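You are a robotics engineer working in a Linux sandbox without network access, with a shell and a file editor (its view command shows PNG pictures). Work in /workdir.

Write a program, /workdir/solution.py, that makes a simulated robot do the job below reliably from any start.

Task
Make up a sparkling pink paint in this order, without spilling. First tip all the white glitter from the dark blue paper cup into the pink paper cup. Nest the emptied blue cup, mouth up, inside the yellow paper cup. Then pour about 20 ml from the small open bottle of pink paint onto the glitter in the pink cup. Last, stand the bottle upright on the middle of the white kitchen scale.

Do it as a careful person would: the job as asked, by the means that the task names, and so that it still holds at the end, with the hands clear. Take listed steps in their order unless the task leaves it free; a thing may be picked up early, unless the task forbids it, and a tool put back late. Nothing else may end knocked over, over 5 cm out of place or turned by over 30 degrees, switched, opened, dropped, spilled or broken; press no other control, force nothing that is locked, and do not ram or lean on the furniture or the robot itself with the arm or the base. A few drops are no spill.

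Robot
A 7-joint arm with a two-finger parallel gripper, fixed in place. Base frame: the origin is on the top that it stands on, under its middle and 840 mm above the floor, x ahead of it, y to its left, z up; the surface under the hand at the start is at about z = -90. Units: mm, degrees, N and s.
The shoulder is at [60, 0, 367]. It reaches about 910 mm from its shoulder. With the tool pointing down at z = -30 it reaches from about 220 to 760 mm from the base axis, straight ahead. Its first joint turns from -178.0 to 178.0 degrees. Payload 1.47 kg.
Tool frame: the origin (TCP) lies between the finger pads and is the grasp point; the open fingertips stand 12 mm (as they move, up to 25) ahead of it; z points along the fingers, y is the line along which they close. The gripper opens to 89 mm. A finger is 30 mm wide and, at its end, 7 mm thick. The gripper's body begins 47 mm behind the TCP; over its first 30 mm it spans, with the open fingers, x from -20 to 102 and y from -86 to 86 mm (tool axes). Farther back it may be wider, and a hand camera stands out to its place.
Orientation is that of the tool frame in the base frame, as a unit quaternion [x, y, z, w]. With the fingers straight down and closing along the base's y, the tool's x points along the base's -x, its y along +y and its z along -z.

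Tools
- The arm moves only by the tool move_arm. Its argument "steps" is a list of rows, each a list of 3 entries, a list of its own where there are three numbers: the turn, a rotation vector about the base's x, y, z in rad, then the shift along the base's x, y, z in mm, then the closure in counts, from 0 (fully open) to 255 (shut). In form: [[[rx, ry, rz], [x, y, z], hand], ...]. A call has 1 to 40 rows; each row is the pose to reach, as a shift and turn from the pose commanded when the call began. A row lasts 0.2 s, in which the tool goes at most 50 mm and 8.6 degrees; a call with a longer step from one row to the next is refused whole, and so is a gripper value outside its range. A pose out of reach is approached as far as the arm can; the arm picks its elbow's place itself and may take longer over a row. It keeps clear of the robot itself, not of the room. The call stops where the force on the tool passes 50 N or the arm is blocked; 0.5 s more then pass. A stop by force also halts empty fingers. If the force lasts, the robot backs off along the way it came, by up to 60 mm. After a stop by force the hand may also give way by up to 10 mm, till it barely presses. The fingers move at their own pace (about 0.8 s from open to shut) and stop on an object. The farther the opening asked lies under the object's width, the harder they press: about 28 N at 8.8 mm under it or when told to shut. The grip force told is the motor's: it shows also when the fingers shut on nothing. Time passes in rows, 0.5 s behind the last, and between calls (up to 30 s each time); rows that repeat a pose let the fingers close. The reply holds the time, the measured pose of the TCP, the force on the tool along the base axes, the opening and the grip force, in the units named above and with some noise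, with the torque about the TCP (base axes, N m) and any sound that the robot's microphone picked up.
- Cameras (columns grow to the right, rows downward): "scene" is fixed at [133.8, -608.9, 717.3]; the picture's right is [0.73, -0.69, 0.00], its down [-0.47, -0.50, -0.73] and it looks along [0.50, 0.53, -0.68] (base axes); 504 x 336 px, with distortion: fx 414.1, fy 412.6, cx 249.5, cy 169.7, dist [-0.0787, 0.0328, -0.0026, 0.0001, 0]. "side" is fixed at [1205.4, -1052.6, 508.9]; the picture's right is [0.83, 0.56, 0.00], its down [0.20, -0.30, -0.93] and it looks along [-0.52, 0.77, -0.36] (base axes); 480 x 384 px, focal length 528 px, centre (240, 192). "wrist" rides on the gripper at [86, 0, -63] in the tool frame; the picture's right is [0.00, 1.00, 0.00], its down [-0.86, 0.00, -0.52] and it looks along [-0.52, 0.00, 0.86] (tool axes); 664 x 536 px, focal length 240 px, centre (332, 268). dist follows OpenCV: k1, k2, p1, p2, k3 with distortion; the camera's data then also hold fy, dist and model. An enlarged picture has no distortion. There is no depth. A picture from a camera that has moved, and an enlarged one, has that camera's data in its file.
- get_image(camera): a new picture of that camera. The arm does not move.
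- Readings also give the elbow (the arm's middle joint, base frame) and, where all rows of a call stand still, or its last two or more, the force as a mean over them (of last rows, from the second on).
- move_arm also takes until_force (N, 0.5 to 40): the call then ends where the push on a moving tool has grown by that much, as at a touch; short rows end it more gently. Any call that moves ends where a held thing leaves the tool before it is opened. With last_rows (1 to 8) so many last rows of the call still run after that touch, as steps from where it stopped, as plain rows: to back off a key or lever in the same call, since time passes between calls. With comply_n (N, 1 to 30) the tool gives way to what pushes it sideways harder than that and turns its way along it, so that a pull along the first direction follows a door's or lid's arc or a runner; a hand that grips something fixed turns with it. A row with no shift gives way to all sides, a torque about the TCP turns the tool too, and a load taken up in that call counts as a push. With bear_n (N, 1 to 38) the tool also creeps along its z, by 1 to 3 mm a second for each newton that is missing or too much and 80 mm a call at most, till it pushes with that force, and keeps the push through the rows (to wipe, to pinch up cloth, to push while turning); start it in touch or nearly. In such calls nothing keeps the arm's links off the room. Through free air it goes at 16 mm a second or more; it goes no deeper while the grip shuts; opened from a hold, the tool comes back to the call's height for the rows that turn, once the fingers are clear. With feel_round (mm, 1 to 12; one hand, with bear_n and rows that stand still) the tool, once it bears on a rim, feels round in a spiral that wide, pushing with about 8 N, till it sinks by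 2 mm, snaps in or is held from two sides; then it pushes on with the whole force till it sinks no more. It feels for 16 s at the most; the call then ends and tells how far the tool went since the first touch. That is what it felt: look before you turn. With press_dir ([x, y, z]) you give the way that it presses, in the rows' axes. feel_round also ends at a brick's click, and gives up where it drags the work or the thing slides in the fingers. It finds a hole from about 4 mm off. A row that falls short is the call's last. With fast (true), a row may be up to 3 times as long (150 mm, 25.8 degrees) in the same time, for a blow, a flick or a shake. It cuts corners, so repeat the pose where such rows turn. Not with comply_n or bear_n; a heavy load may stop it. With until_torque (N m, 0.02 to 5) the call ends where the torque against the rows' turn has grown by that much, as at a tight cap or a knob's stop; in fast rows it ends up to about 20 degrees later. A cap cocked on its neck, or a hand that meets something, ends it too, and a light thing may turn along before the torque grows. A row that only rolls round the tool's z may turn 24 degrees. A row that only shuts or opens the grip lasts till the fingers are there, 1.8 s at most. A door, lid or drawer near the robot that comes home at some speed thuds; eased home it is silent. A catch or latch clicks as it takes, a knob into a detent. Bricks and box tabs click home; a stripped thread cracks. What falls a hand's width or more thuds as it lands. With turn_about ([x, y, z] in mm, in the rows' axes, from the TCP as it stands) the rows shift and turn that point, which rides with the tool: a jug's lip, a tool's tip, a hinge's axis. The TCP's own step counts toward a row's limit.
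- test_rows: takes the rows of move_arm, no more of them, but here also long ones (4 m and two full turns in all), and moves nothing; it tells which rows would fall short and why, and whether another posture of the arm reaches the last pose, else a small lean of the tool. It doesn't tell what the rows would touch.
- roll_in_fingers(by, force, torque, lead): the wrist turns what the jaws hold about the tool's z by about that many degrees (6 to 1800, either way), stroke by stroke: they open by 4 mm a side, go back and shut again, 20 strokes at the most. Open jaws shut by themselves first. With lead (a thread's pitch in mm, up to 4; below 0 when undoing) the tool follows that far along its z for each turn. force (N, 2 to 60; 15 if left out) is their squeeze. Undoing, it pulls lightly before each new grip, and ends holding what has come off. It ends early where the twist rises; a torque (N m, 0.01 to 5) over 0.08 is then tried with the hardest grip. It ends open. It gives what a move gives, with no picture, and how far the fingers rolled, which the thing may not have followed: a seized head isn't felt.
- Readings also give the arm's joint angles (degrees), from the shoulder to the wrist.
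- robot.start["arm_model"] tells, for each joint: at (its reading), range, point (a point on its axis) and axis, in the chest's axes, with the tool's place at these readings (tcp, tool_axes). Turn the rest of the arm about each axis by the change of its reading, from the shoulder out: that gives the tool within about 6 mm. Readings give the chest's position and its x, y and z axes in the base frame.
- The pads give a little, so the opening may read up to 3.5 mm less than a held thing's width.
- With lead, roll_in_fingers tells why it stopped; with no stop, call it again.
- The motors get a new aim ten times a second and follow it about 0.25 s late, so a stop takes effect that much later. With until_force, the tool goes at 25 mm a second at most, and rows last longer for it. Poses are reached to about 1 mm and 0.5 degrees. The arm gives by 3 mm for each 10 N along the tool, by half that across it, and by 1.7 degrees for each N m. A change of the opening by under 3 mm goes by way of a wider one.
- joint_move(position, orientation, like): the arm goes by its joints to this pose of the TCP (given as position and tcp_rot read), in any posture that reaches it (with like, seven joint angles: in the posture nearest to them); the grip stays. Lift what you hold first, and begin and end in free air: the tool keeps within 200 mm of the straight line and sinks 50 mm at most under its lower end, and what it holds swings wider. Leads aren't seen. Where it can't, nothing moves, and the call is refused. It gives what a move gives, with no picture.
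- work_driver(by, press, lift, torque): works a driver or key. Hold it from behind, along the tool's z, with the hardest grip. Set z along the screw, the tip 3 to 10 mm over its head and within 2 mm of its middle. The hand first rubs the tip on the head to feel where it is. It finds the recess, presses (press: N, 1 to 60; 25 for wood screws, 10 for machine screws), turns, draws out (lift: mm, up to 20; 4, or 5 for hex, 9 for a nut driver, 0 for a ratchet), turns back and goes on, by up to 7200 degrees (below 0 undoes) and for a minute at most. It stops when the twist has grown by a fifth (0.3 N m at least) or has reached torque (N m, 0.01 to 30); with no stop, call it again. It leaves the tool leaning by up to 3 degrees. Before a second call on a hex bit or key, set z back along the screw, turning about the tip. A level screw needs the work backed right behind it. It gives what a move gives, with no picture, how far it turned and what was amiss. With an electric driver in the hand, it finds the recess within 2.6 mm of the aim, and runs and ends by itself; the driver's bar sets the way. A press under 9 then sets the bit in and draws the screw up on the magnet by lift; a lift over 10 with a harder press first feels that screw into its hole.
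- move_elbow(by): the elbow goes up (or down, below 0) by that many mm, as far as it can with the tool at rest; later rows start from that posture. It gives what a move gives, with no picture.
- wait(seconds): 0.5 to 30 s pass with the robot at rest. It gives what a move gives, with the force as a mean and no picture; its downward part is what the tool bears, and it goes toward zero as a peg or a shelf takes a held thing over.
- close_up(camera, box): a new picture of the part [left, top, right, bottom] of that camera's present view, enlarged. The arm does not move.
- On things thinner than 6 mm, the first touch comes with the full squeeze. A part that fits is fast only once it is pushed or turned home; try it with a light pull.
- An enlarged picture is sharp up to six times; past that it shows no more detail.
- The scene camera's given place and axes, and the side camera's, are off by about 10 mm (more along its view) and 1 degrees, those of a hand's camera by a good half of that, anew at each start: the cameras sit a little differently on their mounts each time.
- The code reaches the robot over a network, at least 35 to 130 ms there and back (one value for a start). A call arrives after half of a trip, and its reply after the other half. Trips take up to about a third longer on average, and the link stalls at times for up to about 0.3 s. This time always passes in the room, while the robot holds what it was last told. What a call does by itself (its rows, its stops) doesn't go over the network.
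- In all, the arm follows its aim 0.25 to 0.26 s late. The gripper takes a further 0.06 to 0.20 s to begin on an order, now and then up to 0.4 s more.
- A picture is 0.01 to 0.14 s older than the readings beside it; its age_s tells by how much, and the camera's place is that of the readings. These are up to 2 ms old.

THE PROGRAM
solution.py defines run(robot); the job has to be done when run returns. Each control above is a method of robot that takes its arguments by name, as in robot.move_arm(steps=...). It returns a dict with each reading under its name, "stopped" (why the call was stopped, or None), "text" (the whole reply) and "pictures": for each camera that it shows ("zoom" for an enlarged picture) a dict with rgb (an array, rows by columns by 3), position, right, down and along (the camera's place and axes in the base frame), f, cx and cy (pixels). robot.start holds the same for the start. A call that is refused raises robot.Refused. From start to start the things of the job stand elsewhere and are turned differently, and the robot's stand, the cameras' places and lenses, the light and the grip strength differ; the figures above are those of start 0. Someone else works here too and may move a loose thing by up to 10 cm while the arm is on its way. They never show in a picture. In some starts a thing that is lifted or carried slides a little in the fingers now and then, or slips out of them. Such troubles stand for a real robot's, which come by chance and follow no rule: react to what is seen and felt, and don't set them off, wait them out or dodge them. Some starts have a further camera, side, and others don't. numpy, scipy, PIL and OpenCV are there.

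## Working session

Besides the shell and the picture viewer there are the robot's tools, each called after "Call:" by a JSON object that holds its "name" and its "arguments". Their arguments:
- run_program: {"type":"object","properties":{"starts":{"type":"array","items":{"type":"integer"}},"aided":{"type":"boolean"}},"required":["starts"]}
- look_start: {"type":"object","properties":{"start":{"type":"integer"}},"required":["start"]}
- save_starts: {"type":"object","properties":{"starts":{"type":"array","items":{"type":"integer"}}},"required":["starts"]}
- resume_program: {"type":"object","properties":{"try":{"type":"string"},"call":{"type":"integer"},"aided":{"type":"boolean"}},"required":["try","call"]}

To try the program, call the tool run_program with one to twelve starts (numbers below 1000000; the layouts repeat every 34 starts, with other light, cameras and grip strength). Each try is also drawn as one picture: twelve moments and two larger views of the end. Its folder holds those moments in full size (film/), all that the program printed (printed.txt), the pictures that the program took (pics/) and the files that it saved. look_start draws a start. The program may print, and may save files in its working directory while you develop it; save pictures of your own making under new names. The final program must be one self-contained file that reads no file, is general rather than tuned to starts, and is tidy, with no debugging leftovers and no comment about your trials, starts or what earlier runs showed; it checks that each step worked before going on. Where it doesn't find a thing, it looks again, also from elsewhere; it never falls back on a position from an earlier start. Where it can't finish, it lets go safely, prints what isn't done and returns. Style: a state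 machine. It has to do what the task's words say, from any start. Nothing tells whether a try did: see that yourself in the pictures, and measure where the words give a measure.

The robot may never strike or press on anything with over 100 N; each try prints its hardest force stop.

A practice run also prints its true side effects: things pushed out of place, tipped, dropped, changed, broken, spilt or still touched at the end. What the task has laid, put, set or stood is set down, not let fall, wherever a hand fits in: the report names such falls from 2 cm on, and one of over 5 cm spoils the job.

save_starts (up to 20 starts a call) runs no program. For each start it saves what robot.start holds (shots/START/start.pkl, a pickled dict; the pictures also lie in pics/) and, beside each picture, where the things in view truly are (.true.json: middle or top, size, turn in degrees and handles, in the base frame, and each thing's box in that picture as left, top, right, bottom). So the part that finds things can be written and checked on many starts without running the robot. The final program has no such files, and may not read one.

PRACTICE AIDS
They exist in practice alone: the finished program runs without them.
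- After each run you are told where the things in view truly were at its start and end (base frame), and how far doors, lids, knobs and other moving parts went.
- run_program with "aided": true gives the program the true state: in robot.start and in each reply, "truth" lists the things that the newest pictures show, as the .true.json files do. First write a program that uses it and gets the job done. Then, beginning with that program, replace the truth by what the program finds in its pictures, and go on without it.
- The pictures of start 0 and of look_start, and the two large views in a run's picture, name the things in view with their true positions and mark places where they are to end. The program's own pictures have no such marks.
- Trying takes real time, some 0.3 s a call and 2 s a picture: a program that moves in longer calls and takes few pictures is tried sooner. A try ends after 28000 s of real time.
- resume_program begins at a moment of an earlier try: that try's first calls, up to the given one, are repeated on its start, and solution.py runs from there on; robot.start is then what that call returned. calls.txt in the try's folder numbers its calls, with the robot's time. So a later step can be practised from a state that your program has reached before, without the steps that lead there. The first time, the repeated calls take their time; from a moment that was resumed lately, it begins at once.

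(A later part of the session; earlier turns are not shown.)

```bash
cd /workdir; ls; ls runs | tail -20; wc -l src/*; cat src/00_head.py src/10_vision.py
```

```text
lib
old
pics
runs
shots
solution.py
src
start0
tools
view
022_start177
022_start35
022_start41
022_start69
022_start7
022_start75
023_start1
023_start143
023_start177
023_start35
023_start41
023_start69
024_start0
024_start10
024_start11
024_start12
024_start13
024_start5
024_start6
024_start8
  176 src/00_head.py
  436 src/10_vision.py
   95 src/15_room.py
  181 src/20_arm.py
  148 src/30_routes.py
  395 src/40_job.py
 1431 total
"""Sparkling pink paint: tip the glitter, nest the cups, pour the paint, stand the bottle on the scale.

The hand camera finds the things and is calibrated on the cups' rims. Each motion is chosen by
simulating the arm along many candidate paths. A state machine runs the steps and checks each one.
Units are mm, degrees, N and s; angles of joints and rotation vectors are in radians.
"""
import itertools
from collections import Counter
from contextlib import suppress
from dataclasses import astuple, dataclass, replace
from enum import Enum, auto

import cv2
import numpy as np
from scipy import ndimage
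from scipy.optimize import least_squares
from scipy.spatial.transform import Rotation

UP = np.array([0.0, 0.0, 1.0])
TABLE_Z = -90.0            # first guess; the camera refines it
SHOULDER = np.array([60.0, 0.0, 367.0])
WORK_RANGE = 950.0         # things farther from the shoulder's axis are not part of the job
SEARCH_RANGE = 550.0       # how far round the camera a picture is searched
MOVE_RANGE = 140.0         # how far from its last place a thing is looked for

CUP_HEIGHT = 71.0
CUP_RADIUS = 32.3
RIM_HEIGHT = 70.5          # centre line of the white rolled rim
RIM_RADIUS = 31.1
FLOOR_HEIGHT = 4.7         # a cup's inner floor
FLOOR_RADIUS = 22.7
WALL_SLOPE = 0.11          # growth of the inner radius with height
NESTED_RISE = 23.5         # how far a nested cup stands above the outer one

BOTTLE_HEIGHT = 88.0
BOTTLE_RADIUS = 17.0
NECK_RADIUS = 10.5
BOTTLE_PROFILE = ([0.0, 65.0, 75.0, 88.0], [17.0, 17.0, 10.5, 10.5])   # heights, radii
BOTTLE_LABEL = ((5.0, 17.0), (28.0, 53.0))                             # heights of its white bands

SCALE_SIZE = (170.0, 220.0)
SCALE_HEIGHT = 18.0
PAN_OFFSET = 18.0          # from the scale's middle to its pan's, away from the display

WALL_GAP = 28.0            # free room beyond the table's edge on the wall's side
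STAND_GAP = 45.0           # free room between the table and the robot's stand
STAND_TOP = 35.0           # the stand with what lies on it
ROBOT_BASE = ((200.0, 100.0), (70.0, 450.0))   # radius and height of the base plate and the column

PAINT_WANTED = 20.0        # ml
PAINT_RANGE = (16.5, 25.0)
PAINT_ZERO = 7.3           # the height that the paint's edge is counted from, the glitter allowed for
PAINT_PER_MM = 1.75
PAINT_TILT = 97.0          # the bottle is tilted no farther, and by PAINT_TILT_STEP a row
PAINT_TILT_STEP = 7.0
DOSES = {10: 4.0, 11: 7.0, 12: 10.0, 13: 15.0, 14: 20.0}   # rows of a swing of the bottle: ml that run out
MAX_POURS = 4
GLITTER_TRACE = 0.05       # a cup's floor with a smaller grainy share than this is bare

MAX_ROWS = 40
MAX_VISITS = 8             # of any one state
OPEN = 0
HOLD_FORCE = 0.45          # with less grip force than this the fingers hold nothing
TOUCH_FORCE = 2.5
CAMERA = np.array([86.0, 0.0, -63.0])          # in the tool frame
FINGER_CORNERS = ([15.0, 0.0, 22.5], [-15.0, 0.0, 22.5])
SIGHT_LINES = (([-0.25, 0.0, 0.97], 0.0), ([-0.3, 0.5, 0.95], 0.7), ([-0.3, -0.5, 0.95], 0.7))   # with dislikes
APPROACH = 70.0            # the hand comes at a vessel from this far back
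LIFT = 120.0               # a vessel is lifted this high
HOVER = 85.0               # and comes this high over the place where it is put
READY_TILT = 55.0          # the last look before a pour is at this tilt
PITCHES = (30.0, 36.0, 42.0, 48.0, 55.0)
NEAR = 230.0               # only a look from within this distance is exact enough to work by
VIEWPOINTS = ((200, 0), (200, 10), (300, 0), (220, 40), (220, -40),                   # distance, turn
              (380, 20), (200, 20), (380, -20), (200, -20))
OVERVIEWS = ((0, 0, 70, 480, 300), (-12, 20, 55, 470, 200), (5, -30, 70, 470, 200),   # swing, turn, pitch, reach, z
             (0, 0, 85, 560, 380), (-25, 0, 60, 450, 300), (8, 15, 60, 450, 300), (0, 0, 45, 560, 150))
CALIBRATION_VIEWS = (("yellow", -20.0, 45.0), ("pink", 25.0, 80.0), ("pink", -25.0, 45.0))   # cup, turn, pitch
SLIDE_NOISE = np.array([3.0, 3.0, 7.0, 3.0, 2.5])   # a smaller slide between the fingers is not believed

CUPS = ("blue", "pink", "yellow")
NAMES = {"blue": "the blue cup", "pink": "the pink cup", "yellow": "the yellow cup",
         "bottle": "the bottle", "scale": "the scale"}


# ----------------------------------------------------------------------------- geometry

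def unit(v):
    v = np.asarray(v, float)
    return v / np.linalg.norm(v, axis=-1, keepdims=True)


def rotation(vector):
    return Rotation.from_rotvec(vector).as_matrix()


def rotation_vector(matrix):
    return Rotation.from_matrix(matrix).as_rotvec()


def level(azimuth):
    """The horizontal unit vector(s) of an azimuth."""
    a = np.radians(azimuth)
    return np.stack([np.cos(a), np.sin(a), np.zeros_like(a)], -1)


def azimuth_of(v):
    return np.degrees(np.arctan2(v[..., 1], v[..., 0]))


def bearing(xy):
    """The azimuth of a place as seen from the shoulder."""
    return float(azimuth_of(np.asarray(xy)[:2] - SHOULDER[:2]))


def at_height(xy, z):
    xy = np.asarray(xy, float)[..., :2]
    return np.concatenate([xy, np.full(xy.shape[:-1] + (1,), float(z))], -1)


def angle_between(a, b):
    return float(np.degrees(np.arccos(np.clip(unit(a) @ unit(b), -1, 1))))


def tool_axes(heading, pitch):
    """The tool's axes with the fingers pointing `pitch` under the horizontal, the camera on top."""
    ahead, p = level(heading), np.radians(pitch)
    z = ahead * np.cos(p) - UP * np.sin(p)
    x = ahead * np.sin(p) + UP * np.cos(p)
    return np.column_stack([x, np.cross(z, x), z])


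def pose(position, axes=np.eye(3)):
    """The 4x4 matrices of positions and axes."""
    position, axes = np.asarray(position, float), np.asarray(axes, float)
    matrix = np.zeros(np.broadcast_shapes(position.shape[:-1], axes.shape[:-2]) + (4, 4))
    matrix[..., :3, :3], matrix[..., :3, 3], matrix[..., 3, 3] = axes, position, 1.0
    return matrix


def placed(frame, points):
    """Points given in a frame (or in each of many), in the axes that the frame is given in."""
    return np.asarray(points, float) @ np.swapaxes(frame[..., :3, :3], -1, -2) + frame[..., None, :3, 3]


def shifted(frame, by):
    return pose(frame[..., :3, 3] + by, frame[..., :3, :3])


def yawed(degrees):
    return rotation(np.radians(degrees)[..., None] * UP)


def standing(foot, heading):
    """The pose of an upright vessel: its origin is the middle of its foot, and z is its axis."""
    return pose(foot, yawed(np.float64(heading)))


def between(start, end, step, turn):
    """Poses after `start` up to `end`, at most `step` and `turn` apart, on an arc round the shoulder."""
    a, b = start[..., :3, 3] - SHOULDER, end[..., :3, 3] - SHOULDER
    swing = (azimuth_of(b) - azimuth_of(a) + 180.0) % 360.0 - 180.0
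    b = np.einsum("...ij,...j->...i", yawed(-swing), b)
    twist = rotation_vector(end[..., :3, :3] @ np.swapaxes(start[..., :3, :3], -1, -2))
    outer = np.maximum(np.linalg.norm(a[..., :2], axis=-1), np.linalg.norm(b[..., :2], axis=-1))
    length = np.hypot(np.linalg.norm(b - a, axis=-1), np.radians(swing) * outer)
    count = int(np.ceil(max(length.max() / step, np.degrees(np.linalg.norm(twist, axis=-1)).max() / turn, 1)))
    return [pose(SHOULDER + np.einsum("...ij,...j->...i", yawed(swing * t), a + (b - a) * t),
                 rotation(twist * t) @ start[..., :3, :3]) for t in np.arange(1, count + 1) / count]


def along_route(start, route, step, turn):
    """The poses from `start` through a list of waypoints."""
    return [point for a, b in zip([start, *route], route) for point in between(a, b, step, turn)]


# ----------------------------------------------------------------------------- pictures

class View:
    """A picture with its camera. `mount` corrects the told place and turn, in the camera's axes."""

    def __init__(self, picture, mount=np.zeros(6)):
        self.rgb = np.asarray(picture["rgb"], np.float32)
        self.told_place = np.array(picture["position"], float)
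        u, _, vt = np.linalg.svd(np.column_stack([picture[k] for k in ("right", "down", "along")]))
        self.told_axes = u @ vt
        self.focal = np.array([picture["f"], picture.get("fy", picture["f"])], float)
        self.centre = np.array([picture["cx"], picture["cy"]], float) - 0.5
        self.dist = picture.get("dist")
        self.set_mount(mount)
        red, green, blue = np.moveaxis(self.rgb, -1, 0)
        total = red + green + blue + 20.0
        self.whiteness = np.log(self.rgb.min(-1) + 25.0)
        self.redness = np.log(red + 10.0)
        self.warmth = (red - blue) / total
        self.chroma = red + blue - 2 * green
        self.pinkness = self.chroma / total

    def set_mount(self, mount):
        self.place = self.told_place + self.told_axes @ mount[:3]
        self.axes = self.told_axes @ rotation(mount[3:6])

    def project(self, points):
        """Pixels of points; far outside the picture for those that the camera cannot see."""
        local = (np.asarray(points, float) - self.place) @ self.axes
        xy = local[..., :2] / np.maximum(local[..., 2:], 1e-3)
        if self.dist is not None:
            k1, k2, p1, p2, k3 = self.dist[:5]
            x, y = np.moveaxis(np.clip(xy, -1.3, 1.3), -1, 0)
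            r2 = x * x + y * y
            gain = 1 + r2 * (k1 + r2 * (k2 + r2 * k3))
            xy = np.stack([x * gain + 2 * p1 * x * y + p2 * (r2 + 2 * x * x),
                           y * gain + 2 * p2 * x * y + p1 * (r2 + 2 * y * y)], -1)
        return np.clip(xy * self.focal + self.centre, -1e4, 1e4)

    def cast(self, pixels, z):
        """Where the rays through undistorted pixels meet the height z."""
        xy = (pixels - self.centre) / self.focal
        rays = np.concatenate([xy, np.ones_like(xy[..., :1])], -1) @ self.axes.T
        return self.place + rays * ((z - self.place[2]) / rays[..., 2:])

    def sample(self, channel, points):
        """A channel's values at points; NaN outside the picture."""
        pixels = self.project(points)
        return ndimage.map_coordinates(channel, [pixels[..., 1], pixels[..., 0]], order=1, cval=np.nan)

    def colour(self, points):
        return np.stack([self.sample(self.rgb[..., k], points) for k in range(3)], -1)

    def pixel_size(self, point):
        """The mm that a pixel covers at a point."""
        return max(float((point - self.place) @ self.axes[:, 2]), 1.0) / self.focal[0]


def grid(centre, half, step, z):
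    """A square of points at height z, indexed [x, y]."""
    offsets = np.arange(-round(half / step), round(half / step) + 1) * step
    return at_height(np.stack(np.meshgrid(offsets, offsets, indexing="ij"), -1) + np.asarray(centre)[:2], z)


def in_work_range(points):
    return np.linalg.norm(points[..., :2] - SHOULDER[:2], axis=-1) < WORK_RANGE


def peaks(score, threshold, spacing, limit=12):
    """Indices of the highest local maxima."""
    found = np.argwhere((score == ndimage.maximum_filter(score, spacing)) & (score > threshold))
    return sorted(map(tuple, found), key=lambda index: -score[index])[:limit]


def best_along(response, offsets):
    """For each row of responses: the offset of its maximum, interpolated, and its strength."""
    response = np.nan_to_num(response, nan=-9.0)
    k = response[:, 1:-1].argmax(1) + 1
    before, top, after = (response[np.arange(len(k)), k + d] for d in (-1, 0, 1))
    shift = np.clip((after - before) / np.maximum(2 * (2 * top - before - after), 1e-9), -1, 1)
    strength = np.where((top >= before) & (top >= after) & (np.minimum(before, after) > -9), top, 0.0)
    return offsets[k] + shift * (offsets[1] - offsets[0]), strength


def trace_line(view, points, normals, reach, width):
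    """Offsets along the normals to a thin white line near each point, and its contrast there."""
    step = width / 8
    offsets = np.arange(-round(reach / step) - 8, round(reach / step) + 9) * step
    values = view.sample(view.whiteness, points[:, None] + offsets[:, None] * normals[:, None])
    values = ndimage.gaussian_filter1d(values, 2.0, axis=1, truncate=2.0)
    before, middle, after = values[:, :-16], values[:, 8:-8], values[:, 16:]
    offset, _ = best_along(middle - (before + after) / 2, offsets[8:-8])
    k = np.abs(offsets[8:-8] - offset[:, None]).argmin(1)
    return offset, np.nan_to_num((middle - np.maximum(before, after))[np.arange(len(k)), k])


def trace_edge(view, channel, points, normals, reach, width):
    """Offsets along the normals to where a channel falls most steeply, and by how much it falls."""
    step = width / 4
    offsets = np.arange(-round(reach / step) - 4, round(reach / step) + 5) * step
    values = view.sample(channel, points[:, None] + offsets[:, None] * normals[:, None])
    values = ndimage.gaussian_filter1d(values, 2.0, axis=1, truncate=2.0)
    offset, strength = best_along(values[:, 2:-6] - values[:, 6:-2], offsets[4:-4])
    return offset, 2 * strength


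# ----------------------------------------------------------------------------- finding the cups

@dataclass
class Rim:
    """A cup's rim in one view."""
    view: View
    centre: np.ndarray
    radius: float
    pixels: np.ndarray
    pixel_size: float
    share: float


def rim_misfit(points, centre, radius, oval):
    """How far points lie outside a slightly oval rim."""
    offset = points[:, :2] - centre
    angle = 2 * np.arctan2(offset[:, 1], offset[:, 0])
    return np.linalg.norm(offset, axis=1) - radius - oval[0] * np.cos(angle) - oval[1] * np.sin(angle)


def fit_rim(view, guess, z):
    """The white rim near a guess, at height z, or None."""
    outward = level(np.arange(0.0, 360.0, 5.0))
    fit = np.array([guess[0], guess[1], RIM_RADIUS, 0.0, 0.0])
    size = view.pixel_size(at_height(guess, z))
    for reach in (5.0, 3.0):
        points = at_height(fit, z) + fit[2] * outward
        offset, contrast = trace_line(view, points, outward, reach, max(2.4, 2.0 * size))
        points = (points + offset[:, None] * outward)[contrast > 0.05]
        if len(points) < 25:
            return None
        fit = least_squares(lambda v: np.r_[rim_misfit(points, v[:2], v[2], v[3:]), 0.1 * v[3:]], fit,
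                            loss="soft_l1", f_scale=0.3).x
    points = points[np.abs(rim_misfit(points, fit[:2], fit[2], fit[3:])) < max(0.6, 0.4 * size)]
    if len(points) < 36 or abs(fit[2] - RIM_RADIUS) > 1.2 + 1.5 * size:
        return None
    return Rim(view, fit[:2], fit[2], view.project(points), size, len(points) / len(outward))


def cup_colour(rim, z):
    """The name of a cup, by the inner wall that faces the camera."""
    away = azimuth_of(at_height(rim.centre, z) - rim.view.place)
    outward = level(away + np.arange(-70.0, 71.0, 10.0))
    wall = np.concatenate([at_height(rim.centre, z - depth) + (RIM_RADIUS - 1.6 - WALL_SLOPE * depth) * outward
                           for depth in (12.0, 18.0, 24.0, 30.0)])
    colours = rim.view.colour(wall)
    colours = colours[np.isfinite(colours).all(1)]
    if len(colours) < 10:
        return None
    red, green, blue = np.median(colours, 0) + 1.0
    if red < 0.92 * green and blue > 0.75 * green:
        return "blue"
    if red > 1.2 * green and blue > 0.82 * green:
        return "pink"
    if 0.98 * green < red < 1.42 * green and blue < 0.66 * green:
        return "yellow"
    return None


def find_cups(view, centre, half, z):
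    """The cups whose rims lie at height z in a square round `centre`: {name: Rim}."""
    step, pad = 1.5, 26
    points = grid(centre, half + pad * step, step, z)
    image = ndimage.gaussian_filter(view.sample(view.whiteness, points), 0.6, truncate=2.0).astype(np.float32)
    count = len(image) - 2 * pad
    score = np.zeros((count, count), np.float32)
    for direction in level(np.arange(0.0, 360.0, 10.0))[:, :2]:
        corners = [np.round(direction * (RIM_RADIUS + d) / step).astype(int) + pad for d in (-4.5, 0.0, 4.5)]
        inside, line, outside = (image[i:i + count, j:j + count] for i, j in corners)
        score += np.clip(np.nan_to_num(line - np.maximum(inside, outside)), -0.05, 0.15) / (36 * 0.15)
    points = points[pad:-pad, pad:-pad]
    cups = {}
    for index in peaks(score * in_work_range(points), 0.25, 21):
        rim = fit_rim(view, points[index], z)
        name = rim and cup_colour(rim, z)
        if name and (name not in cups or rim.share > cups[name].share):
            cups[name] = rim
    return cups


def calibrate(rims, table_z):
    """The hand camera's mount and the table's height that make the rims agree between views.

    `rims` is a list of (name, Rim). A cup whose views disagree has been moved meanwhile: each of
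    its views then gets a place of its own.
    """
    prior = np.array([7.0, 7.0, 14.0, 0.015, 0.015, 0.015, 1.0])
    keys = [name for name, _ in rims]
    while True:
        names = sorted(set(keys))

        def misfits(v):
            for key, (_, rim) in zip(keys, rims):
                rim.view.set_mount(v)
                cup = v[7:].reshape(-1, 4)[names.index(key)]
                points = rim.view.cast(rim.pixels, table_z + v[6] + RIM_HEIGHT)
                yield rim_misfit(points, cup[:2], RIM_RADIUS, cup[2:]) / rim.pixel_size

        start = np.concatenate([np.zeros(7)] + [[*rims[keys.index(name)][1].centre, 0, 0] for name in names])
        fit = least_squares(lambda v: np.concatenate([*misfits(v), v[:7] / prior]), start, loss="soft_l1",
                            f_scale=0.7, x_scale=np.r_[prior, [5.0] * (4 * len(names))]).x
        errors = [np.sqrt(np.mean(m ** 2)) for m in misfits(fit)]
        shared = [k for k, key in enumerate(keys) if keys.count(key) > 1 and errors[k] > 1.0]
        if not shared:
            return fit[:6], table_z + fit[6]
        moved = keys[max(shared, key=lambda k: errors[k])]
        keys = [f"{key}{k}" if key == moved else key for k, key in enumerate(keys)]


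# ----------------------------------------------------------------------------- finding the rest

def draw_bottle(view, foot, points):
    """The standing bottle's pink parts as the camera sees them, drawn on a level grid."""
    image = np.zeros(points.shape[:2], np.float32)
    step = points[1, 0, 0] - points[0, 0, 0]
    discs = [(height, np.interp(height, *BOTTLE_PROFILE), 1 - 0.85 * any(a < height <= b for a, b in BOTTLE_LABEL))
             for height in np.arange(0.0, BOTTLE_HEIGHT + 1, 2.0)]
    for height, radius, pink in discs + [(BOTTLE_HEIGHT, NECK_RADIUS - 1.5, 0.7)]:
        gain = (view.place[2] - points[0, 0, 2]) / (view.place[2] - foot[2] - height)
        centre = view.place[:2] + (foot[:2] - view.place[:2]) * gain
        cover = np.clip((radius * gain - np.linalg.norm(points[..., :2] - centre, axis=-1)) / step + 0.5, 0, 1)
        image += cover * (pink - image)
    return image


def fit_bottle(view, guess, foot_z):
    """The place of a standing bottle near a guess, and how well it matches."""
    place, match = np.array(guess[:2], float), 0.0
    for step, slack in ((1.5, 10), (0.7, 5)):
        points = grid(place, 42.0 + slack * step, step, foot_z + 70.0)
        image = np.clip(np.nan_to_num(view.sample(view.pinkness, points)), 0.02, 0.32).astype(np.float32)
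        model = draw_bottle(view, at_height(place, foot_z), points[slack:-slack, slack:-slack])
        score = cv2.matchTemplate(image, model, cv2.TM_CCOEFF_NORMED)
        i, j = np.unravel_index(score.argmax(), score.shape)
        place += best_along(np.stack([score[:, j], score[i]]), np.arange(-slack, slack + 1) * step)[0]
        match = float(score.max())
    return place, match


def find_bottle(view, centre, half, foot_z):
    """The place of the upright bottle in a square round `centre`, or None."""
    points = grid(centre, half, 2.0, foot_z + 70.0)
    pink = ndimage.gaussian_filter(np.nan_to_num(view.sample(view.pinkness, points)), 4.0)
    fits = [fit_bottle(view, points[index], foot_z) for index in peaks(pink * in_work_range(points), 0.12, 15, 5)]
    place, match = max(fits, key=lambda fit: fit[1], default=(None, 0.0))
    return place if match > 0.83 else None


def scale_outline(pose, z):
    """Points on the straight parts of the scale's edge, and their outward normals."""
    points, normals = [], []
    for side in range(4):
        normal, along = level(pose[2] + 90.0 * side), level(pose[2] + 90.0 * (side + 1))
        depth, width = SCALE_SIZE[side % 2] / 2, SCALE_SIZE[1 - side % 2] / 2 - 20
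        points.append(at_height(pose, z) + depth * normal + np.linspace(-width, width, 16)[:, None] * along)
        normals.append(np.tile(normal, (16, 1)))
    return np.concatenate(points), np.concatenate(normals)


def fit_scale(view, pose, z):
    """The scale's (x, y, turn) near a guess, its display toward its own -y; or None."""
    pose = np.array(pose, float)
    for reach in (14.0, 5.0):
        points, normals = scale_outline(pose, z)
        width = max(2.5, 2.0 * view.pixel_size(at_height(pose, z)))
        offset, fall = trace_edge(view, view.whiteness, points, normals, reach, width)
        seen, found = fall > 0.2, points + offset[:, None] * normals

        def misfit(v):
            model, outward = scale_outline(v, z)
            return np.sum((found - model) * outward, 1)

        if seen.sum() < 28:
            return None
        pose = least_squares(lambda v: misfit(v)[seen], pose, loss="cauchy", f_scale=2.0).x
    sides = (seen & (np.abs(misfit(pose)) < 4.0)).reshape(4, 16).sum(1)
    if np.sort(sides)[1] < 5 or sides.sum() < 32:
        return None
    patch = np.stack(np.meshgrid(np.arange(-22.0, 23.0, 3.0), np.arange(77.0, 96.0, 2.0)), -1).reshape(-1, 2)
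    green = []
    for end in (-1, 1):
        points = at_height(pose, z) + patch @ np.array([level(pose[2]), end * level(pose[2] + 90.0)])
        green.append(np.median(np.nan_to_num(-view.sample(view.pinkness, points))))
    if abs(green[0] - green[1]) < 0.02:
        return None
    return pose + [0.0, 0.0, 180.0 * (green[1] > green[0])]


def find_scale(view, centre, half, z):
    """The scale's (x, y, turn) in a square round `centre`, or None."""
    step = 5.0
    points = grid(centre, half + 140.0, step, z)
    white = (view.sample(view.warmth, points) < 0.1) & (view.sample(view.whiteness, points) > np.log(85.0))
    image = np.where(np.isnan(view.sample(view.warmth, points)), 0.35, white).astype(np.float32)
    offsets = grid([0.0, 0.0], 160.0, step, 0.0)
    turns, scores = np.arange(0.0, 180.0, 7.5), []
    for turn in turns:
        beyond = np.maximum(np.abs(offsets @ level(turn)) - SCALE_SIZE[0] / 2,
                            np.abs(offsets @ level(turn + 90.0)) - SCALE_SIZE[1] / 2)
        inside, around = beyond < 0, (beyond >= 0) & (beyond < 20)
        scores.append(cv2.filter2D(image, -1, (inside / inside.sum() - around / around.sum()).astype(np.float32)))
    score = np.max(scores, 0) * in_work_range(points)
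    for index in peaks(score, 0.45, 15, 4):
        pose = fit_scale(view, [*points[index][:2], turns[np.argmax(scores, 0)[index]]], z)
        if pose is not None:
            return pose
    return None


@dataclass
class Table:
    """The table's axes and edges: the robot stands before `near`, and a wall runs along `left`."""
    heading: float
    near: float
    left: float
    right: float


def find_table(view, things, z):
    """The edges of the wooden table on which the things stand, or None."""
    centre = np.mean(things, 0)
    points = grid(centre, 750.0, 4.0, z)
    warmth = view.sample(view.warmth, points)
    wood = np.nanmedian(np.sort(np.nan_to_num(warmth[125:250, 125:250]), axis=None)[-4000:])
    mask = ndimage.gaussian_filter(np.clip((warmth / wood - 0.55) / 0.3, 0, 1), 1.0, truncate=2.0)
    slope = np.nan_to_num(np.stack(np.gradient(mask), -1))
    strong = np.linalg.norm(slope, axis=-1) > 0.04
    places, outward = points[strong][:, :2], -slope[strong]
    bins = np.arange(100.0, 800.0, 4.0)

    def edge(heading, sign):
        """The strongest straight edge toward `heading`: beyond the things (1) or before them (-1)."""
        normal = level(heading)[:2]
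        facing = sign * outward @ normal
        votes = np.histogram(places @ normal, bins, weights=facing * (np.abs(unit(outward) @ normal) > 0.9))[0]
        votes = ndimage.gaussian_filter1d(votes, 1.0) * (sign * bins[1:] > np.max(sign * things[:, :2] @ normal))
        return votes.max(), bins[votes.argmax()] + 2.0

    edges = {heading: (edge(heading, -1), edge(heading + 90.0, 1), edge(heading - 90.0, 1))
             for heading in bearing(centre) + np.arange(-60.0, 75.0, 1.0)}
    heading = max(edges, key=lambda h: sum(votes for votes, _ in edges[h]))
    near, left, right = edges[heading]
    if min(near[0], left[0], right[0]) < 4.0:
        return None
    return Table(heading, near[1], left[1], -right[1])



# ----------------------------------------------------------------------------- looking into vessels

def slid(frame, vessel, slide):
    """A vessel's frame after a slide: a shift (x, y, z) of its mouth, then a tip about x and y there."""
    slide, mouth = np.asarray(slide, float), vessel.height * UP
    tip = rotation(np.radians(slide[..., 3:5]) @ np.eye(2, 3))
    return frame @ pose(slide[..., :3] + mouth, tip) @ pose(-mouth)


def flattened(vessel, slide):
    """The stretch of a held vessel's rings; a slide's last entry is added to the usual flattening."""
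    return np.array([1.0, 1.0 - vessel.flattening - slide[5], 1.0])


def search_slide(view, frame, vessel, slides, rings):
    """The one of many slides that lays some of the vessel's rings best on the picture's edges."""
    slides = np.array(list(itertools.product(*slides)), float)
    frames, outward = slid(frame, vessel, slides), level(np.arange(0.0, 360.0, 10.0)) * flattened(vessel, slides[0])
    score = -0.01 * np.sum((slides / vessel.play) ** 2, 1)
    for height, radius, channel, fall in rings:
        inside, outside = (view.sample(getattr(view, channel), placed(frames, (radius + d) * outward + height * UP))
                           for d in (-1.0, 1.0))
        score += np.tanh(np.nan_to_num(inside - outside) / (2 * fall)).mean(1)
    return slides[score.argmax()]


def refine_slide(view, frame, vessel, slide):
    """Fits a slide to the edges near a guess; also gives the share of each ring that was found."""
    outward = level(np.arange(0.0, 360.0, 7.5))
    for reach in (6.5, 4.0, 2.7):
        guess, edges = slid(frame, vessel, slide), []
        normals = outward @ guess[:3, :3].T
        for height, radius, channel, fall in vessel.rings:
            points = placed(guess, radius * outward * flattened(vessel, slide) + height * UP)
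            size = view.pixel_size(points.mean(0))
            offset, strength = trace_edge(view, np.sign(fall) * getattr(view, channel), points, normals,
                                          reach * size, 2.0 * size)
            edges.append((points + offset[:, None] * normals)[strength > abs(fall)])

        def misfits(v):
            inward = np.linalg.inv(slid(frame, vessel, v))
            eye = placed(inward, [view.place])[0]
            for (height, radius, *_), points in zip(vessel.rings, edges):
                rays = placed(inward, points) - eye
                hits = (eye + rays * (height - eye[2]) / rays[:, 2:]) / flattened(vessel, v)
                yield (np.linalg.norm(hits[:, :2], axis=1) - radius) * view.focal[0] / (eye[2] - height)

        slide = least_squares(lambda v: np.concatenate([*misfits(v), v / vessel.play]), slide,
                              loss="cauchy", f_scale=0.7, x_scale=vessel.play).x
    return slide, np.array([np.exp(-(misfit / 1.2) ** 2).sum() / len(outward) for misfit in misfits(slide)])


def find_slide(view, frame, vessel):
    """How far a held vessel has slid from its supposed frame, or None if it is not seen in the hand."""
    shifts, tips = (range(-12, 13), range(-4, 5), range(-9, 10, 3)), (range(-12, 13), range(-30, 31))
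    mouth = search_slide(view, frame, vessel, [*shifts, [0], [0], [0]], vessel.rings[:-1])
    whole = search_slide(view, frame, vessel, [*mouth[:3, None], *tips, [0]], vessel.rings[-1:])
    fits = [refine_slide(view, frame, vessel, guess) for guess in (whole, np.zeros(6))]
    slide, shares = max(fits, key=lambda fit: fit[1].sum() - 0.01 * np.sum((fit[0] / vessel.play) ** 2))
    seen = shares.mean() > 0.3 and min(shares[:-1].mean(), shares[-1]) > 0.15 and np.abs(slide[:3]).max() < 12.0
    return slide[:5] if seen else None


def grainy_share(view, frame):
    """The share of a cup's floor that shows small dark grains."""
    points = grid([0.0, 0.0], 17.0, 0.3, FLOOR_HEIGHT)
    image = ndimage.gaussian_filter(np.nan_to_num(view.sample(view.whiteness, placed(frame, points))), 1.0)
    grains = ndimage.grey_closing(image, 11) - image > 0.12
    return float(grains[np.linalg.norm(points[..., :2], axis=-1) < 17.0].mean())


def paint_volume(view, foot):
    """The ml in a standing cup, by where its bright contents meet the far wall; None if that is not seen."""
    outward = level(azimuth_of(foot - view.place) + np.arange(-80.0, 81.0, 4.0))
    heights = np.arange(0.0, 50.0, 0.25)
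    radii = FLOOR_RADIUS - 0.7 + WALL_SLOPE * (heights - FLOOR_HEIGHT)
    wall = view.sample(view.redness, foot + radii[:, None, None] * outward + heights[:, None, None] * UP)
    falls = np.median(np.nan_to_num(wall[:-8] - wall[8:]), 1)
    if falls.max() < 0.1:
        return None
    return max(PAINT_PER_MM * (heights[falls.argmax() + 4] - PAINT_ZERO), 0.0)
```

```bash
cd /workdir; cat src/15_room.py src/20_arm.py src/30_routes.py
```

```text
# ----------------------------------------------------------------------------- what is known of the room

@dataclass
class Thing:
    """A thing on the table, as an upright cylinder."""
    foot: np.ndarray
    radius: float
    height: float

    @property
    def top(self):
        return self.foot + self.height * UP


class Room:
    """The table and the standing things, as the hand camera last saw them."""

    def __init__(self, robot):
        self.robot, self.mount = robot, np.zeros(6)
        self.table_z, self.table, self.things = TABLE_Z, None, {}
        self.views = {"scene": View(robot.start["pictures"]["scene"])}

    @property
    def middle(self):
        return np.mean([thing.foot for thing in self.things.values()], 0)

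    def view(self):
        self.views["wrist"] = View(self.robot.get_image(camera="wrist")["pictures"]["wrist"], self.mount)
        return self.views["wrist"]

    def enlarged(self, centre, half, camera="wrist"):
        """An enlarged view of what lies within `half` of a point, from where the camera last looked."""
        view = self.views[camera]
        size = np.array(view.rgb.shape[1::-1])
        span = np.minimum(size * half / view.pixel_size(centre) / size[1], size / 2)
        middle = np.clip(view.project(centre), span, size - span)
        box = [int(round(edge)) for edge in (*(middle - span), *(middle + span))]
        picture = self.robot.close_up(camera=camera, box=box)["pictures"]["zoom"]
        return View(picture, self.mount if camera == "wrist" else np.zeros(6))

    def find(self, view, name, centre, half, foot_z):
        """A thing in a square round `centre`, or None. The scale's foot is under its pan's middle."""
        if name in CUPS:
            rim = find_cups(view, centre, half, foot_z + RIM_HEIGHT).get(name)
            return rim and Thing(at_height(rim.centre, foot_z), CUP_RADIUS, CUP_HEIGHT)
        if name == "bottle":
            place = find_bottle(view, centre, half, foot_z)
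            return None if place is None else Thing(at_height(place, foot_z), BOTTLE_RADIUS, BOTTLE_HEIGHT)
        scale = find_scale(view, centre, half, foot_z + SCALE_HEIGHT)
        return None if scale is None else Thing(at_height(scale, foot_z) + PAN_OFFSET * level(scale[2] + 90.0),
                                                SCALE_SIZE[1] / 2 + PAN_OFFSET, SCALE_HEIGHT)

    def discover(self, view):
        """Searches the whole view for the things that are not known yet, and for the table."""
        for name in NAMES:
            thing = self.things.get(name) or self.find(view, name, view.place, SEARCH_RANGE, self.table_z)
            if thing:
                self.things[name] = thing

    def shift(self, view, name):
        """Looks for a known thing round its last place. Tells how far from there it is seen, or None."""
        before = self.things[name].foot
        half = max(MOVE_RANGE, 0.6 * np.linalg.norm(view.place - before))
        thing = self.find(view, name, before, half, before[2])
        if thing is None:
            return None
        self.things[name] = thing
        return float(np.linalg.norm(thing.foot - before))

    def update(self, view):
        """The shifts of all known things."""
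        return {name: self.shift(view, name) for name in self.things}

    def glance(self, name):
        """A cup as the fixed camera sees it, or None. That place is only fit to compare with another such."""
        cup = self.things[name]
        return self.find(self.enlarged(cup.top, MOVE_RANGE, "scene"), name, cup.foot, MOVE_RANGE, cup.foot[2])

    def measure_table(self, views):
        feet = np.array([thing.foot for thing in self.things.values()])
        tables = [astuple(table) for table in (find_table(view, feet, self.table_z) for view in views) if table]
        self.table = Table(*np.median(tables, 0)) if tables else None

    def calibrate(self, views):
        """Corrects the camera's mount and the table's height from the cups' rims in several views."""
        rims = [item for view in views
                for item in find_cups(view, self.middle, SEARCH_RANGE, self.table_z + RIM_HEIGHT).items()]
        self.mount, self.table_z = calibrate(rims, self.table_z)
        for thing in self.things.values():
            thing.foot[2] = self.table_z
        for view in views:
            view.set_mount(self.mount)



# ----------------------------------------------------------------------------- the arm

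class Trouble(Exception):
    """A step cannot go on as planned."""


class NotFound(Trouble):
    """A thing was looked for from several places, in vain."""


class Arm:
    """The robot's arm and hand. `aim` is the pose last commanded, `pose` the one last measured."""

    def __init__(self, robot):
        self.robot, self.closure = robot, OPEN
        self.note(robot.start)
        self.aim = self.pose

    def note(self, reading):
        self.pose = pose(reading["position"], Rotation.from_quat(reading["tcp_rot"]).as_matrix())
        self.joints = np.radians(reading["joint angles"])
        self.width, self.squeeze = reading["grip_width"], reading["grasp_force"]

    def arrive(self, reply, aim):
        """Takes in the reply to a motion. Tells whether it ended at a touch that was asked for."""
        self.note(reply)
        miss, stop = np.linalg.inv(aim) @ self.pose, reply["stopped"]
        if np.linalg.norm(miss[:3, 3]) > 6.0 or np.degrees(np.linalg.norm(rotation_vector(miss[:3, :3]))) > 4.0:
            stop = stop or "the arm fell short of its aim"
        self.aim = self.pose if stop else aim
        if stop and "as was asked" not in stop:
            raise Trouble(stop)
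        return bool(stop)

    def rows(self, poses):
        return [[rotation_vector(to[:3, :3] @ self.aim[:3, :3].T).tolist(), (to[:3, 3] - self.aim[:3, 3]).tolist(),
                 self.closure] for to in poses]

    def can_follow(self, route):
        """Whether the robot itself finds a route within its reach."""
        rows = self.rows(along_route(self.aim, route, 70.0, 20.0)[:MAX_ROWS])
        return "every row is in reach" in self.robot.test_rows(steps=rows)["text"]

    def run(self, poses, **options):
        """Goes through the poses, a row each. Tells whether it ended at a touch that was asked for."""
        for first in range(0, len(poses), MAX_ROWS):
            part = poses[first:first + MAX_ROWS]
            if self.arrive(self.robot.move_arm(steps=self.rows(part), **options), part[-1]):
                return True
        return False

    def move(self, route, step=45.0, turn=8.0, **options):
        return self.run(along_route(self.aim, route, step, turn), **options)

    def wait(self, seconds):
        self.note(self.robot.wait(seconds=seconds))

    def set_fingers(self, closure):
        self.closure = closure
        self.run([self.aim])

    def grip(self, closure):
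        """Closes the fingers till they rest. On soft paper they hunt for a while, and may tell of a loss."""
        with suppress(Trouble):
            self.set_fingers(closure)
        widths = [self.width]
        while len(widths) < 3 or (np.ptp(widths[-3:]) > 0.45 and len(widths) < 12):
            self.wait(0.5)
            widths.append(self.width)

    def straighten(self, to):
        """Goes to a pose by the joints, ending with the elbow up and the wrist untwisted."""
        self.arrive(self.robot.joint_move(position=to[:3, 3].tolist(),
                                          orientation=Rotation.from_matrix(to[:3, :3]).as_quat().tolist(),
                                          like=[bearing(to[:3, 3]), 0.0, 0.0, 100.0, 0.0, 50.0, 0.0]), to)


class Kinematics:
    """The arm's model, worked for many postures at once."""

    def __init__(self, start):
        model = start["arm_model"]
        chest = pose(start["chest position"], np.transpose(start["chest axes"]))
        self.rest, self.limits = np.radians(model["at"]), np.radians(model["range"])
        self.tool = chest @ pose(model["tcp"], np.transpose(model["tool_axes"]))
        self.lines = np.zeros((7, 4, 2))       # a point on each joint's axis, and its direction
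        self.lines[:, :3, 0], self.lines[:, 3, 0] = placed(chest, model["point"]), 1.0
        self.lines[:, :3, 1] = unit(model["axis"]) @ chest[:3, :3].T
        self.twists = np.zeros((7, 4, 4))
        for twist, (point, axis) in zip(self.twists, np.swapaxes(self.lines[:, :3], 1, 2)):
            twist[:3, :3], twist[:3, 3] = np.cross(np.eye(3), axis), np.cross(point, axis)

    def forward(self, joints):
        """The tool's poses, and the points and axes of the joints."""
        angles = (joints - self.rest).T[..., None, None]
        twists = self.twists[:, None]
        turns = np.eye(4) + np.sin(angles) * twists + (1 - np.cos(angles)) * (twists @ twists)
        frames = np.stack(list(itertools.accumulate(turns, np.matmul)), 1)
        lines = frames[:, :, :3] @ self.lines
        return frames[:, -1] @ self.tool, lines[..., 0], lines[..., 1]

    def follow(self, joints, path):
        """For each pose of a path: the joints that reach it by the least turning, their lines, the miss."""
        lever, steps = 300.0, []
        for target in path:
            for final in (False, False, False, True):
                tool, points, axes = self.forward(joints)
                miss = np.concatenate([target[:, :3, 3] - tool[:, :3, 3], lever * rotation_vector(
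                    target[:, :3, :3] @ np.swapaxes(tool[:, :3, :3], 1, 2))], 1)
                if final:
                    steps.append((joints, points, axes, np.linalg.norm(miss, axis=1)))
                    break
                effect = np.concatenate([np.cross(axes, tool[:, None, :3, 3] - points), lever * axes], 2)
                push = np.linalg.solve(np.swapaxes(effect, 1, 2) @ effect + 25.0 * np.eye(6), miss[..., None])
                joints = joints + np.clip((effect @ push)[..., 0], -0.3, 0.3)
        return map(np.array, zip(*steps))


# ----------------------------------------------------------------------------- choosing motions

def hand_spheres(width):
    """Spheres (x, y, z, radius) in the tool frame that cover the hand at an opening."""
    tip, pad = np.interp(width, [30.0, 51.0, 89.0], [25.0, 22.5, 12.0]), width / 2
    side = [(11, pad + 3.5, tip - 4, 5.5), (-11, pad + 3.5, tip - 4, 5.5), (11, pad + 3.5, tip - 28, 5.5),
            (-11, pad + 3.5, tip - 28, 5.5), (0, pad + 8, tip - 24, 11), (0, pad + 13, tip - 45, 16),
            (0, 43 + 0.27 * width, -65, 20), (0, 20, -100, 42)]
    middle = [(92, 0, -73, 26), (60, 0, -110, 25), (0, 0, -150, 48), (0, 0, -200, 46), (0, 0, -250, 46)]
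    return np.array(side + [(x, -y, z, r) for x, y, z, r in side] + middle)


def distance_outside(*gaps):
    """The distance from the corner between faces, given the gaps to each face."""
    gaps = np.stack(np.broadcast_arrays(*gaps))
    return np.linalg.norm(np.maximum(gaps, 0), axis=0) + np.minimum(gaps.max(0), 0)


class Planner:
    """Rates routes by how well the arm can follow them and how clear it stays of the room."""

    def __init__(self, arm, room):
        self.arm, self.room, self.kinematics = arm, room, Kinematics(arm.robot.start)

    def clearance(self, points, carried, spared):
        """The distance from points to the nearest obstacle. The table is none to those that are carried."""
        room, heights = self.room, points[..., 2]
        distance = np.where(carried, np.inf, heights - room.table_z)
        if room.table:
            ahead, left = points @ level(room.table.heading), points @ level(room.table.heading + 90.0)
            distance = np.minimum(distance, room.table.left + WALL_GAP - left)
            distance = np.minimum(distance, distance_outside(ahead - room.table.near + STAND_GAP, heights - STAND_TOP))
        obstacles = [thing for name, thing in room.things.items() if name not in spared]
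        for thing in obstacles + [Thing(at_height(SHOULDER, 0.0), *size) for size in ROBOT_BASE]:
            radial = np.linalg.norm(points[..., :2] - thing.foot[:2], axis=-1)
            distance = np.minimum(distance, distance_outside(radial - thing.radius, heights - thing.top[2]))
        return distance

    def simulate(self, routes, width, load, spared):
        """For each route: the spheres' least clearances and radii, and the joints and misses on the way."""
        routes = np.swapaxes(np.array(routes), 0, 1)
        path = np.array(along_route(np.broadcast_to(self.arm.aim, routes[0].shape), routes, 50.0, 13.0))
        joints, links, axes, miss = self.kinematics.follow(np.tile(self.arm.joints, (path.shape[1], 1)), path)
        spheres = np.array([*hand_spheres(width), *[(*point, 0.0) for point in load]])
        elbow, wrist, forearm, across = links[:, :, 3], links[:, :, 5], axes[:, :, 4], axes[:, :, 5]
        arm = [wrist + 25 * across, wrist - 55 * across, wrist - 55 * across - 90 * forearm, wrist - 200 * forearm, elbow]
        points = np.concatenate([placed(path, spheres[:, :3]), np.stack(arm, 2)], 2)
        radii = np.r_[spheres[:, 3], 46.0, 46.0, 50.0, 55.0, 100.0]
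        return (self.clearance(points, radii == 0.0, spared) - radii).min(0), radii, np.degrees(joints), miss

    def costs(self, options, width, load=(), spared=()):
        """The cost of each option (dislike, route, ...); infinite where it is out of reach or hits."""
        clearance, radii, joints, miss = self.simulate([option[1] for option in options], width, load, spared)
        tightness = np.maximum(1 - clearance / np.where(radii > 12.0, 30.0, 14.0), 0).max(1)
        low, high = np.degrees(self.kinematics.limits.T)
        slack = np.minimum(joints - low, high - joints).min((0, 2))
        speed = np.abs(np.diff(joints, axis=0, prepend=joints[:1])).max((0, 2))
        cost = 10.0 * tightness ** 2 + 5.0 * np.maximum(1 - slack / 15.0, 0) ** 2 + np.maximum(speed / 20.0 - 1, 0)
        possible = (clearance.min(1) > 2.0) & (slack > 2.0) & (miss.max(0) < 2.0)
        return np.where(possible, cost + [option[0] for option in options], np.inf)



# ----------------------------------------------------------------------------- routes

@dataclass(frozen=True)
class Vessel:
    """How a vessel is shaped, gripped, seen in the hand and poured from."""
    name: str
    outline: tuple         # (height, radius) from the foot to the mouth
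    mouth: tuple           # half axes of the held mouth: along the fingers, across them
    flattening: float      # the share by which the fingers press it in
    play: tuple            # how far it tends to shift (x, y, z), tip (x, y) and flatten further between them
    rings: tuple           # its edges in the hand camera: height, radius, channel, the channel's fall outward
    grasp_height: float
    opening: int           # the closure with which the hand comes at it
    open_width: float
    closure: int
    dry_tilt: float        # nothing runs out up to this tilt
    last_tilt: float
    lip_offset: float      # how far past the receiving cup's middle the lip is held
    lip_heights: tuple     # tilts, and the lip's heights over the receiving cup's rim

    @property
    def height(self):
        return self.outline[-1][0]

    def at(self, foot):
        return Thing(foot, max(radius for _, radius in self.outline), self.height)


CUP = Vessel(
    name="blue", outline=((0.0, 22.5), (35.0, 27.0), (CUP_HEIGHT, CUP_RADIUS)), mouth=(32.5, 28.5),
    flattening=0.1, play=(5.0, 2.0, 1.5, 4.0, 8.0, 0.04),
    rings=((RIM_HEIGHT, RIM_RADIUS - 0.7, "redness", -0.15), (FLOOR_HEIGHT, FLOOR_RADIUS, "redness", 0.15)),
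    grasp_height=64.0, opening=OPEN, open_width=89.0, closure=105, dry_tilt=75.0, last_tilt=130.0,
    lip_offset=-8.0, lip_heights=((0, 45, 70, 90, 110, 120, 130), (100, 72, 42, 26, 20, 26, 38)))
BOTTLE = Vessel(
    name="bottle", outline=((0.0, 17.0), (35.0, 17.0), (65.0, 17.0), (BOTTLE_HEIGHT, NECK_RADIUS)), mouth=(10.0, 10.0),
    flattening=0.0, play=(5.0, 2.0, 2.5, 0.1, 8.0, 0.001),
    rings=((BOTTLE_HEIGHT, NECK_RADIUS - 1.2, "redness", -0.08), (BOTTLE_HEIGHT, NECK_RADIUS, "chroma", 12.0),
           (65.0, BOTTLE_RADIUS, "chroma", 12.0)),
    grasp_height=48.0, opening=80, open_width=61.0, closure=200, dry_tilt=READY_TILT, last_tilt=100.0,
    lip_offset=3.0, lip_heights=((0, 45, 70, 90, 105), (125, 82, 50, 34, 28)))


@dataclass
class Hold:
    """A vessel in the hand: `grip` is the tool's pose in the vessel's frame."""
    vessel: Vessel
    grip: np.ndarray

    @classmethod
    def planned(cls, vessel, pitch, short=0.0):
        return cls(vessel, pose([-short, 0.0, vessel.grasp_height], tool_axes(0.0, pitch)))

    @property
    def pitch(self):
        """The fingers' pitch while the vessel is upright."""
        return angle_between(self.grip[:3, 2], UP) - 90.0

    @property
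    def width(self):
        return 2 * np.interp(self.vessel.grasp_height - 25.0, *zip(*self.vessel.outline))

    @property
    def load(self):
        """Points on the vessel, in the tool frame."""
        rings = [radius * level(np.arange(0.0, 360.0, 45.0)) + height * UP for height, radius in self.vessel.outline]
        return placed(np.linalg.inv(self.grip), np.concatenate(rings))

    @property
    def nesting_rise(self):
        """How near the held cup can sink to the foot of another before the fingers touch its rim."""
        return max(CUP_HEIGHT + 1.5 - placed(self.grip, FINGER_CORNERS)[:, 2].min(), NESTED_RISE)

    def frame(self, tool):
        """The vessel's pose for a pose of the tool."""
        return tool @ np.linalg.inv(self.grip)

    def upright(self, foot, heading):
        """The tool's pose that stands the vessel on a point."""
        return standing(foot, heading) @ self.grip

    def tipped(self, target, heading, side, swing, lift, tilts):
        """The tool's poses that tilt the vessel toward its `side`, the lip staying over the target.

        The fingers end at `heading` and begin `swing` off it; for that the vessel also turns about
        the vertical, but only while it is tilted too little to pour.
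        """
        vessel, spout, tilts = self.vessel, level(side), np.asarray(tilts, float)
        hinge = np.radians(np.cross(UP, spout))
        last_yaw = heading - azimuth_of(rotation(vessel.last_tilt * hinge) @ self.grip[:3, 2])
        yaw = np.interp(tilts, [0.0, vessel.dry_tilt], [heading + swing, last_yaw])
        axes = yawed(yaw) @ rotation(tilts[:, None] * hinge)
        stretch = np.r_[vessel.mouth, 0.0]
        lip = stretch * unit(stretch * spout) + vessel.height * UP
        height = np.interp(tilts, *vessel.lip_heights) + lift
        lips = target + vessel.lip_offset * level(side + yaw) + height[:, None] * UP
        return list(pose(lips - axes @ lip, axes) @ self.grip)


def headings(place):
    """(dislike, heading) for the headings from which the hand may work at a place."""
    return [((turn / 75.0) ** 2, bearing(place) + turn) for turn in np.arange(-75.0, 76.0, 15.0)]


def overhead(tool, z):
    """The pose straight above `tool` at the height z, or `tool` if that is higher."""
    return shifted(tool, max(z - tool[2, 3], 0.0) * UP)


def look_options(target, distance, turn, pitch, headroom):
    """Poses from which the camera sees a point clear of the hand and of what it holds."""
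    options = []
    for (_, heading), (side, aside), lean in itertools.product(headings(target), SIGHT_LINES, (-15.0, 0.0, 15.0)):
        axes = tool_axes(heading, pitch + lean)
        tool = pose(target - axes @ (CAMERA + distance * unit(side)), axes)
        dislike = ((heading - bearing(target) - turn) / 40.0) ** 2 + (lean / 15.0) ** 2 + aside
        options.append((dislike, [overhead(tool, target[2] + headroom)]))
    return options


def grasp_options(vessel, foot, pitch):
    """Ways to come at a standing vessel; at the end of its reach the hand stays a little short."""
    options = []
    for (dislike, heading), short in itertools.product(headings(foot), (0.0, 5.0, 10.0, 14.0, 18.0)):
        hold = Hold.planned(vessel, pitch, short)
        tool = hold.upright(foot, heading)
        route = [tool @ pose([0.0, 0.0, -APPROACH]), tool, shifted(tool, LIFT * UP)]
        options.append((dislike + (short / 6.0) ** 2, route, hold, heading))
    return options


def pour_options(hold, target):
    """Ways to tilt the held vessel over a cup's mouth."""
    options = []
    for (dislike, heading), side, swing, lift in itertools.product(
            headings(target), (-50.0, -35.0, -20.0, 20.0, 35.0, 50.0), (0.0, 40.0), (0.0, 14.0)):
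        way = (target, heading, side, swing * np.sign(side), lift)
        route = hold.tipped(*way, np.linspace(0.0, hold.vessel.last_tilt, 14))
        options.append((dislike + (lift / 10.0) ** 2, route, way))
    return options


def put_options(hold, foot):
    """Ways to lower the held vessel onto a point."""
    return [(dislike, [hold.upright(foot + HOVER * UP, heading), hold.upright(foot, heading)], heading)
            for dislike, heading in headings(foot)]
```

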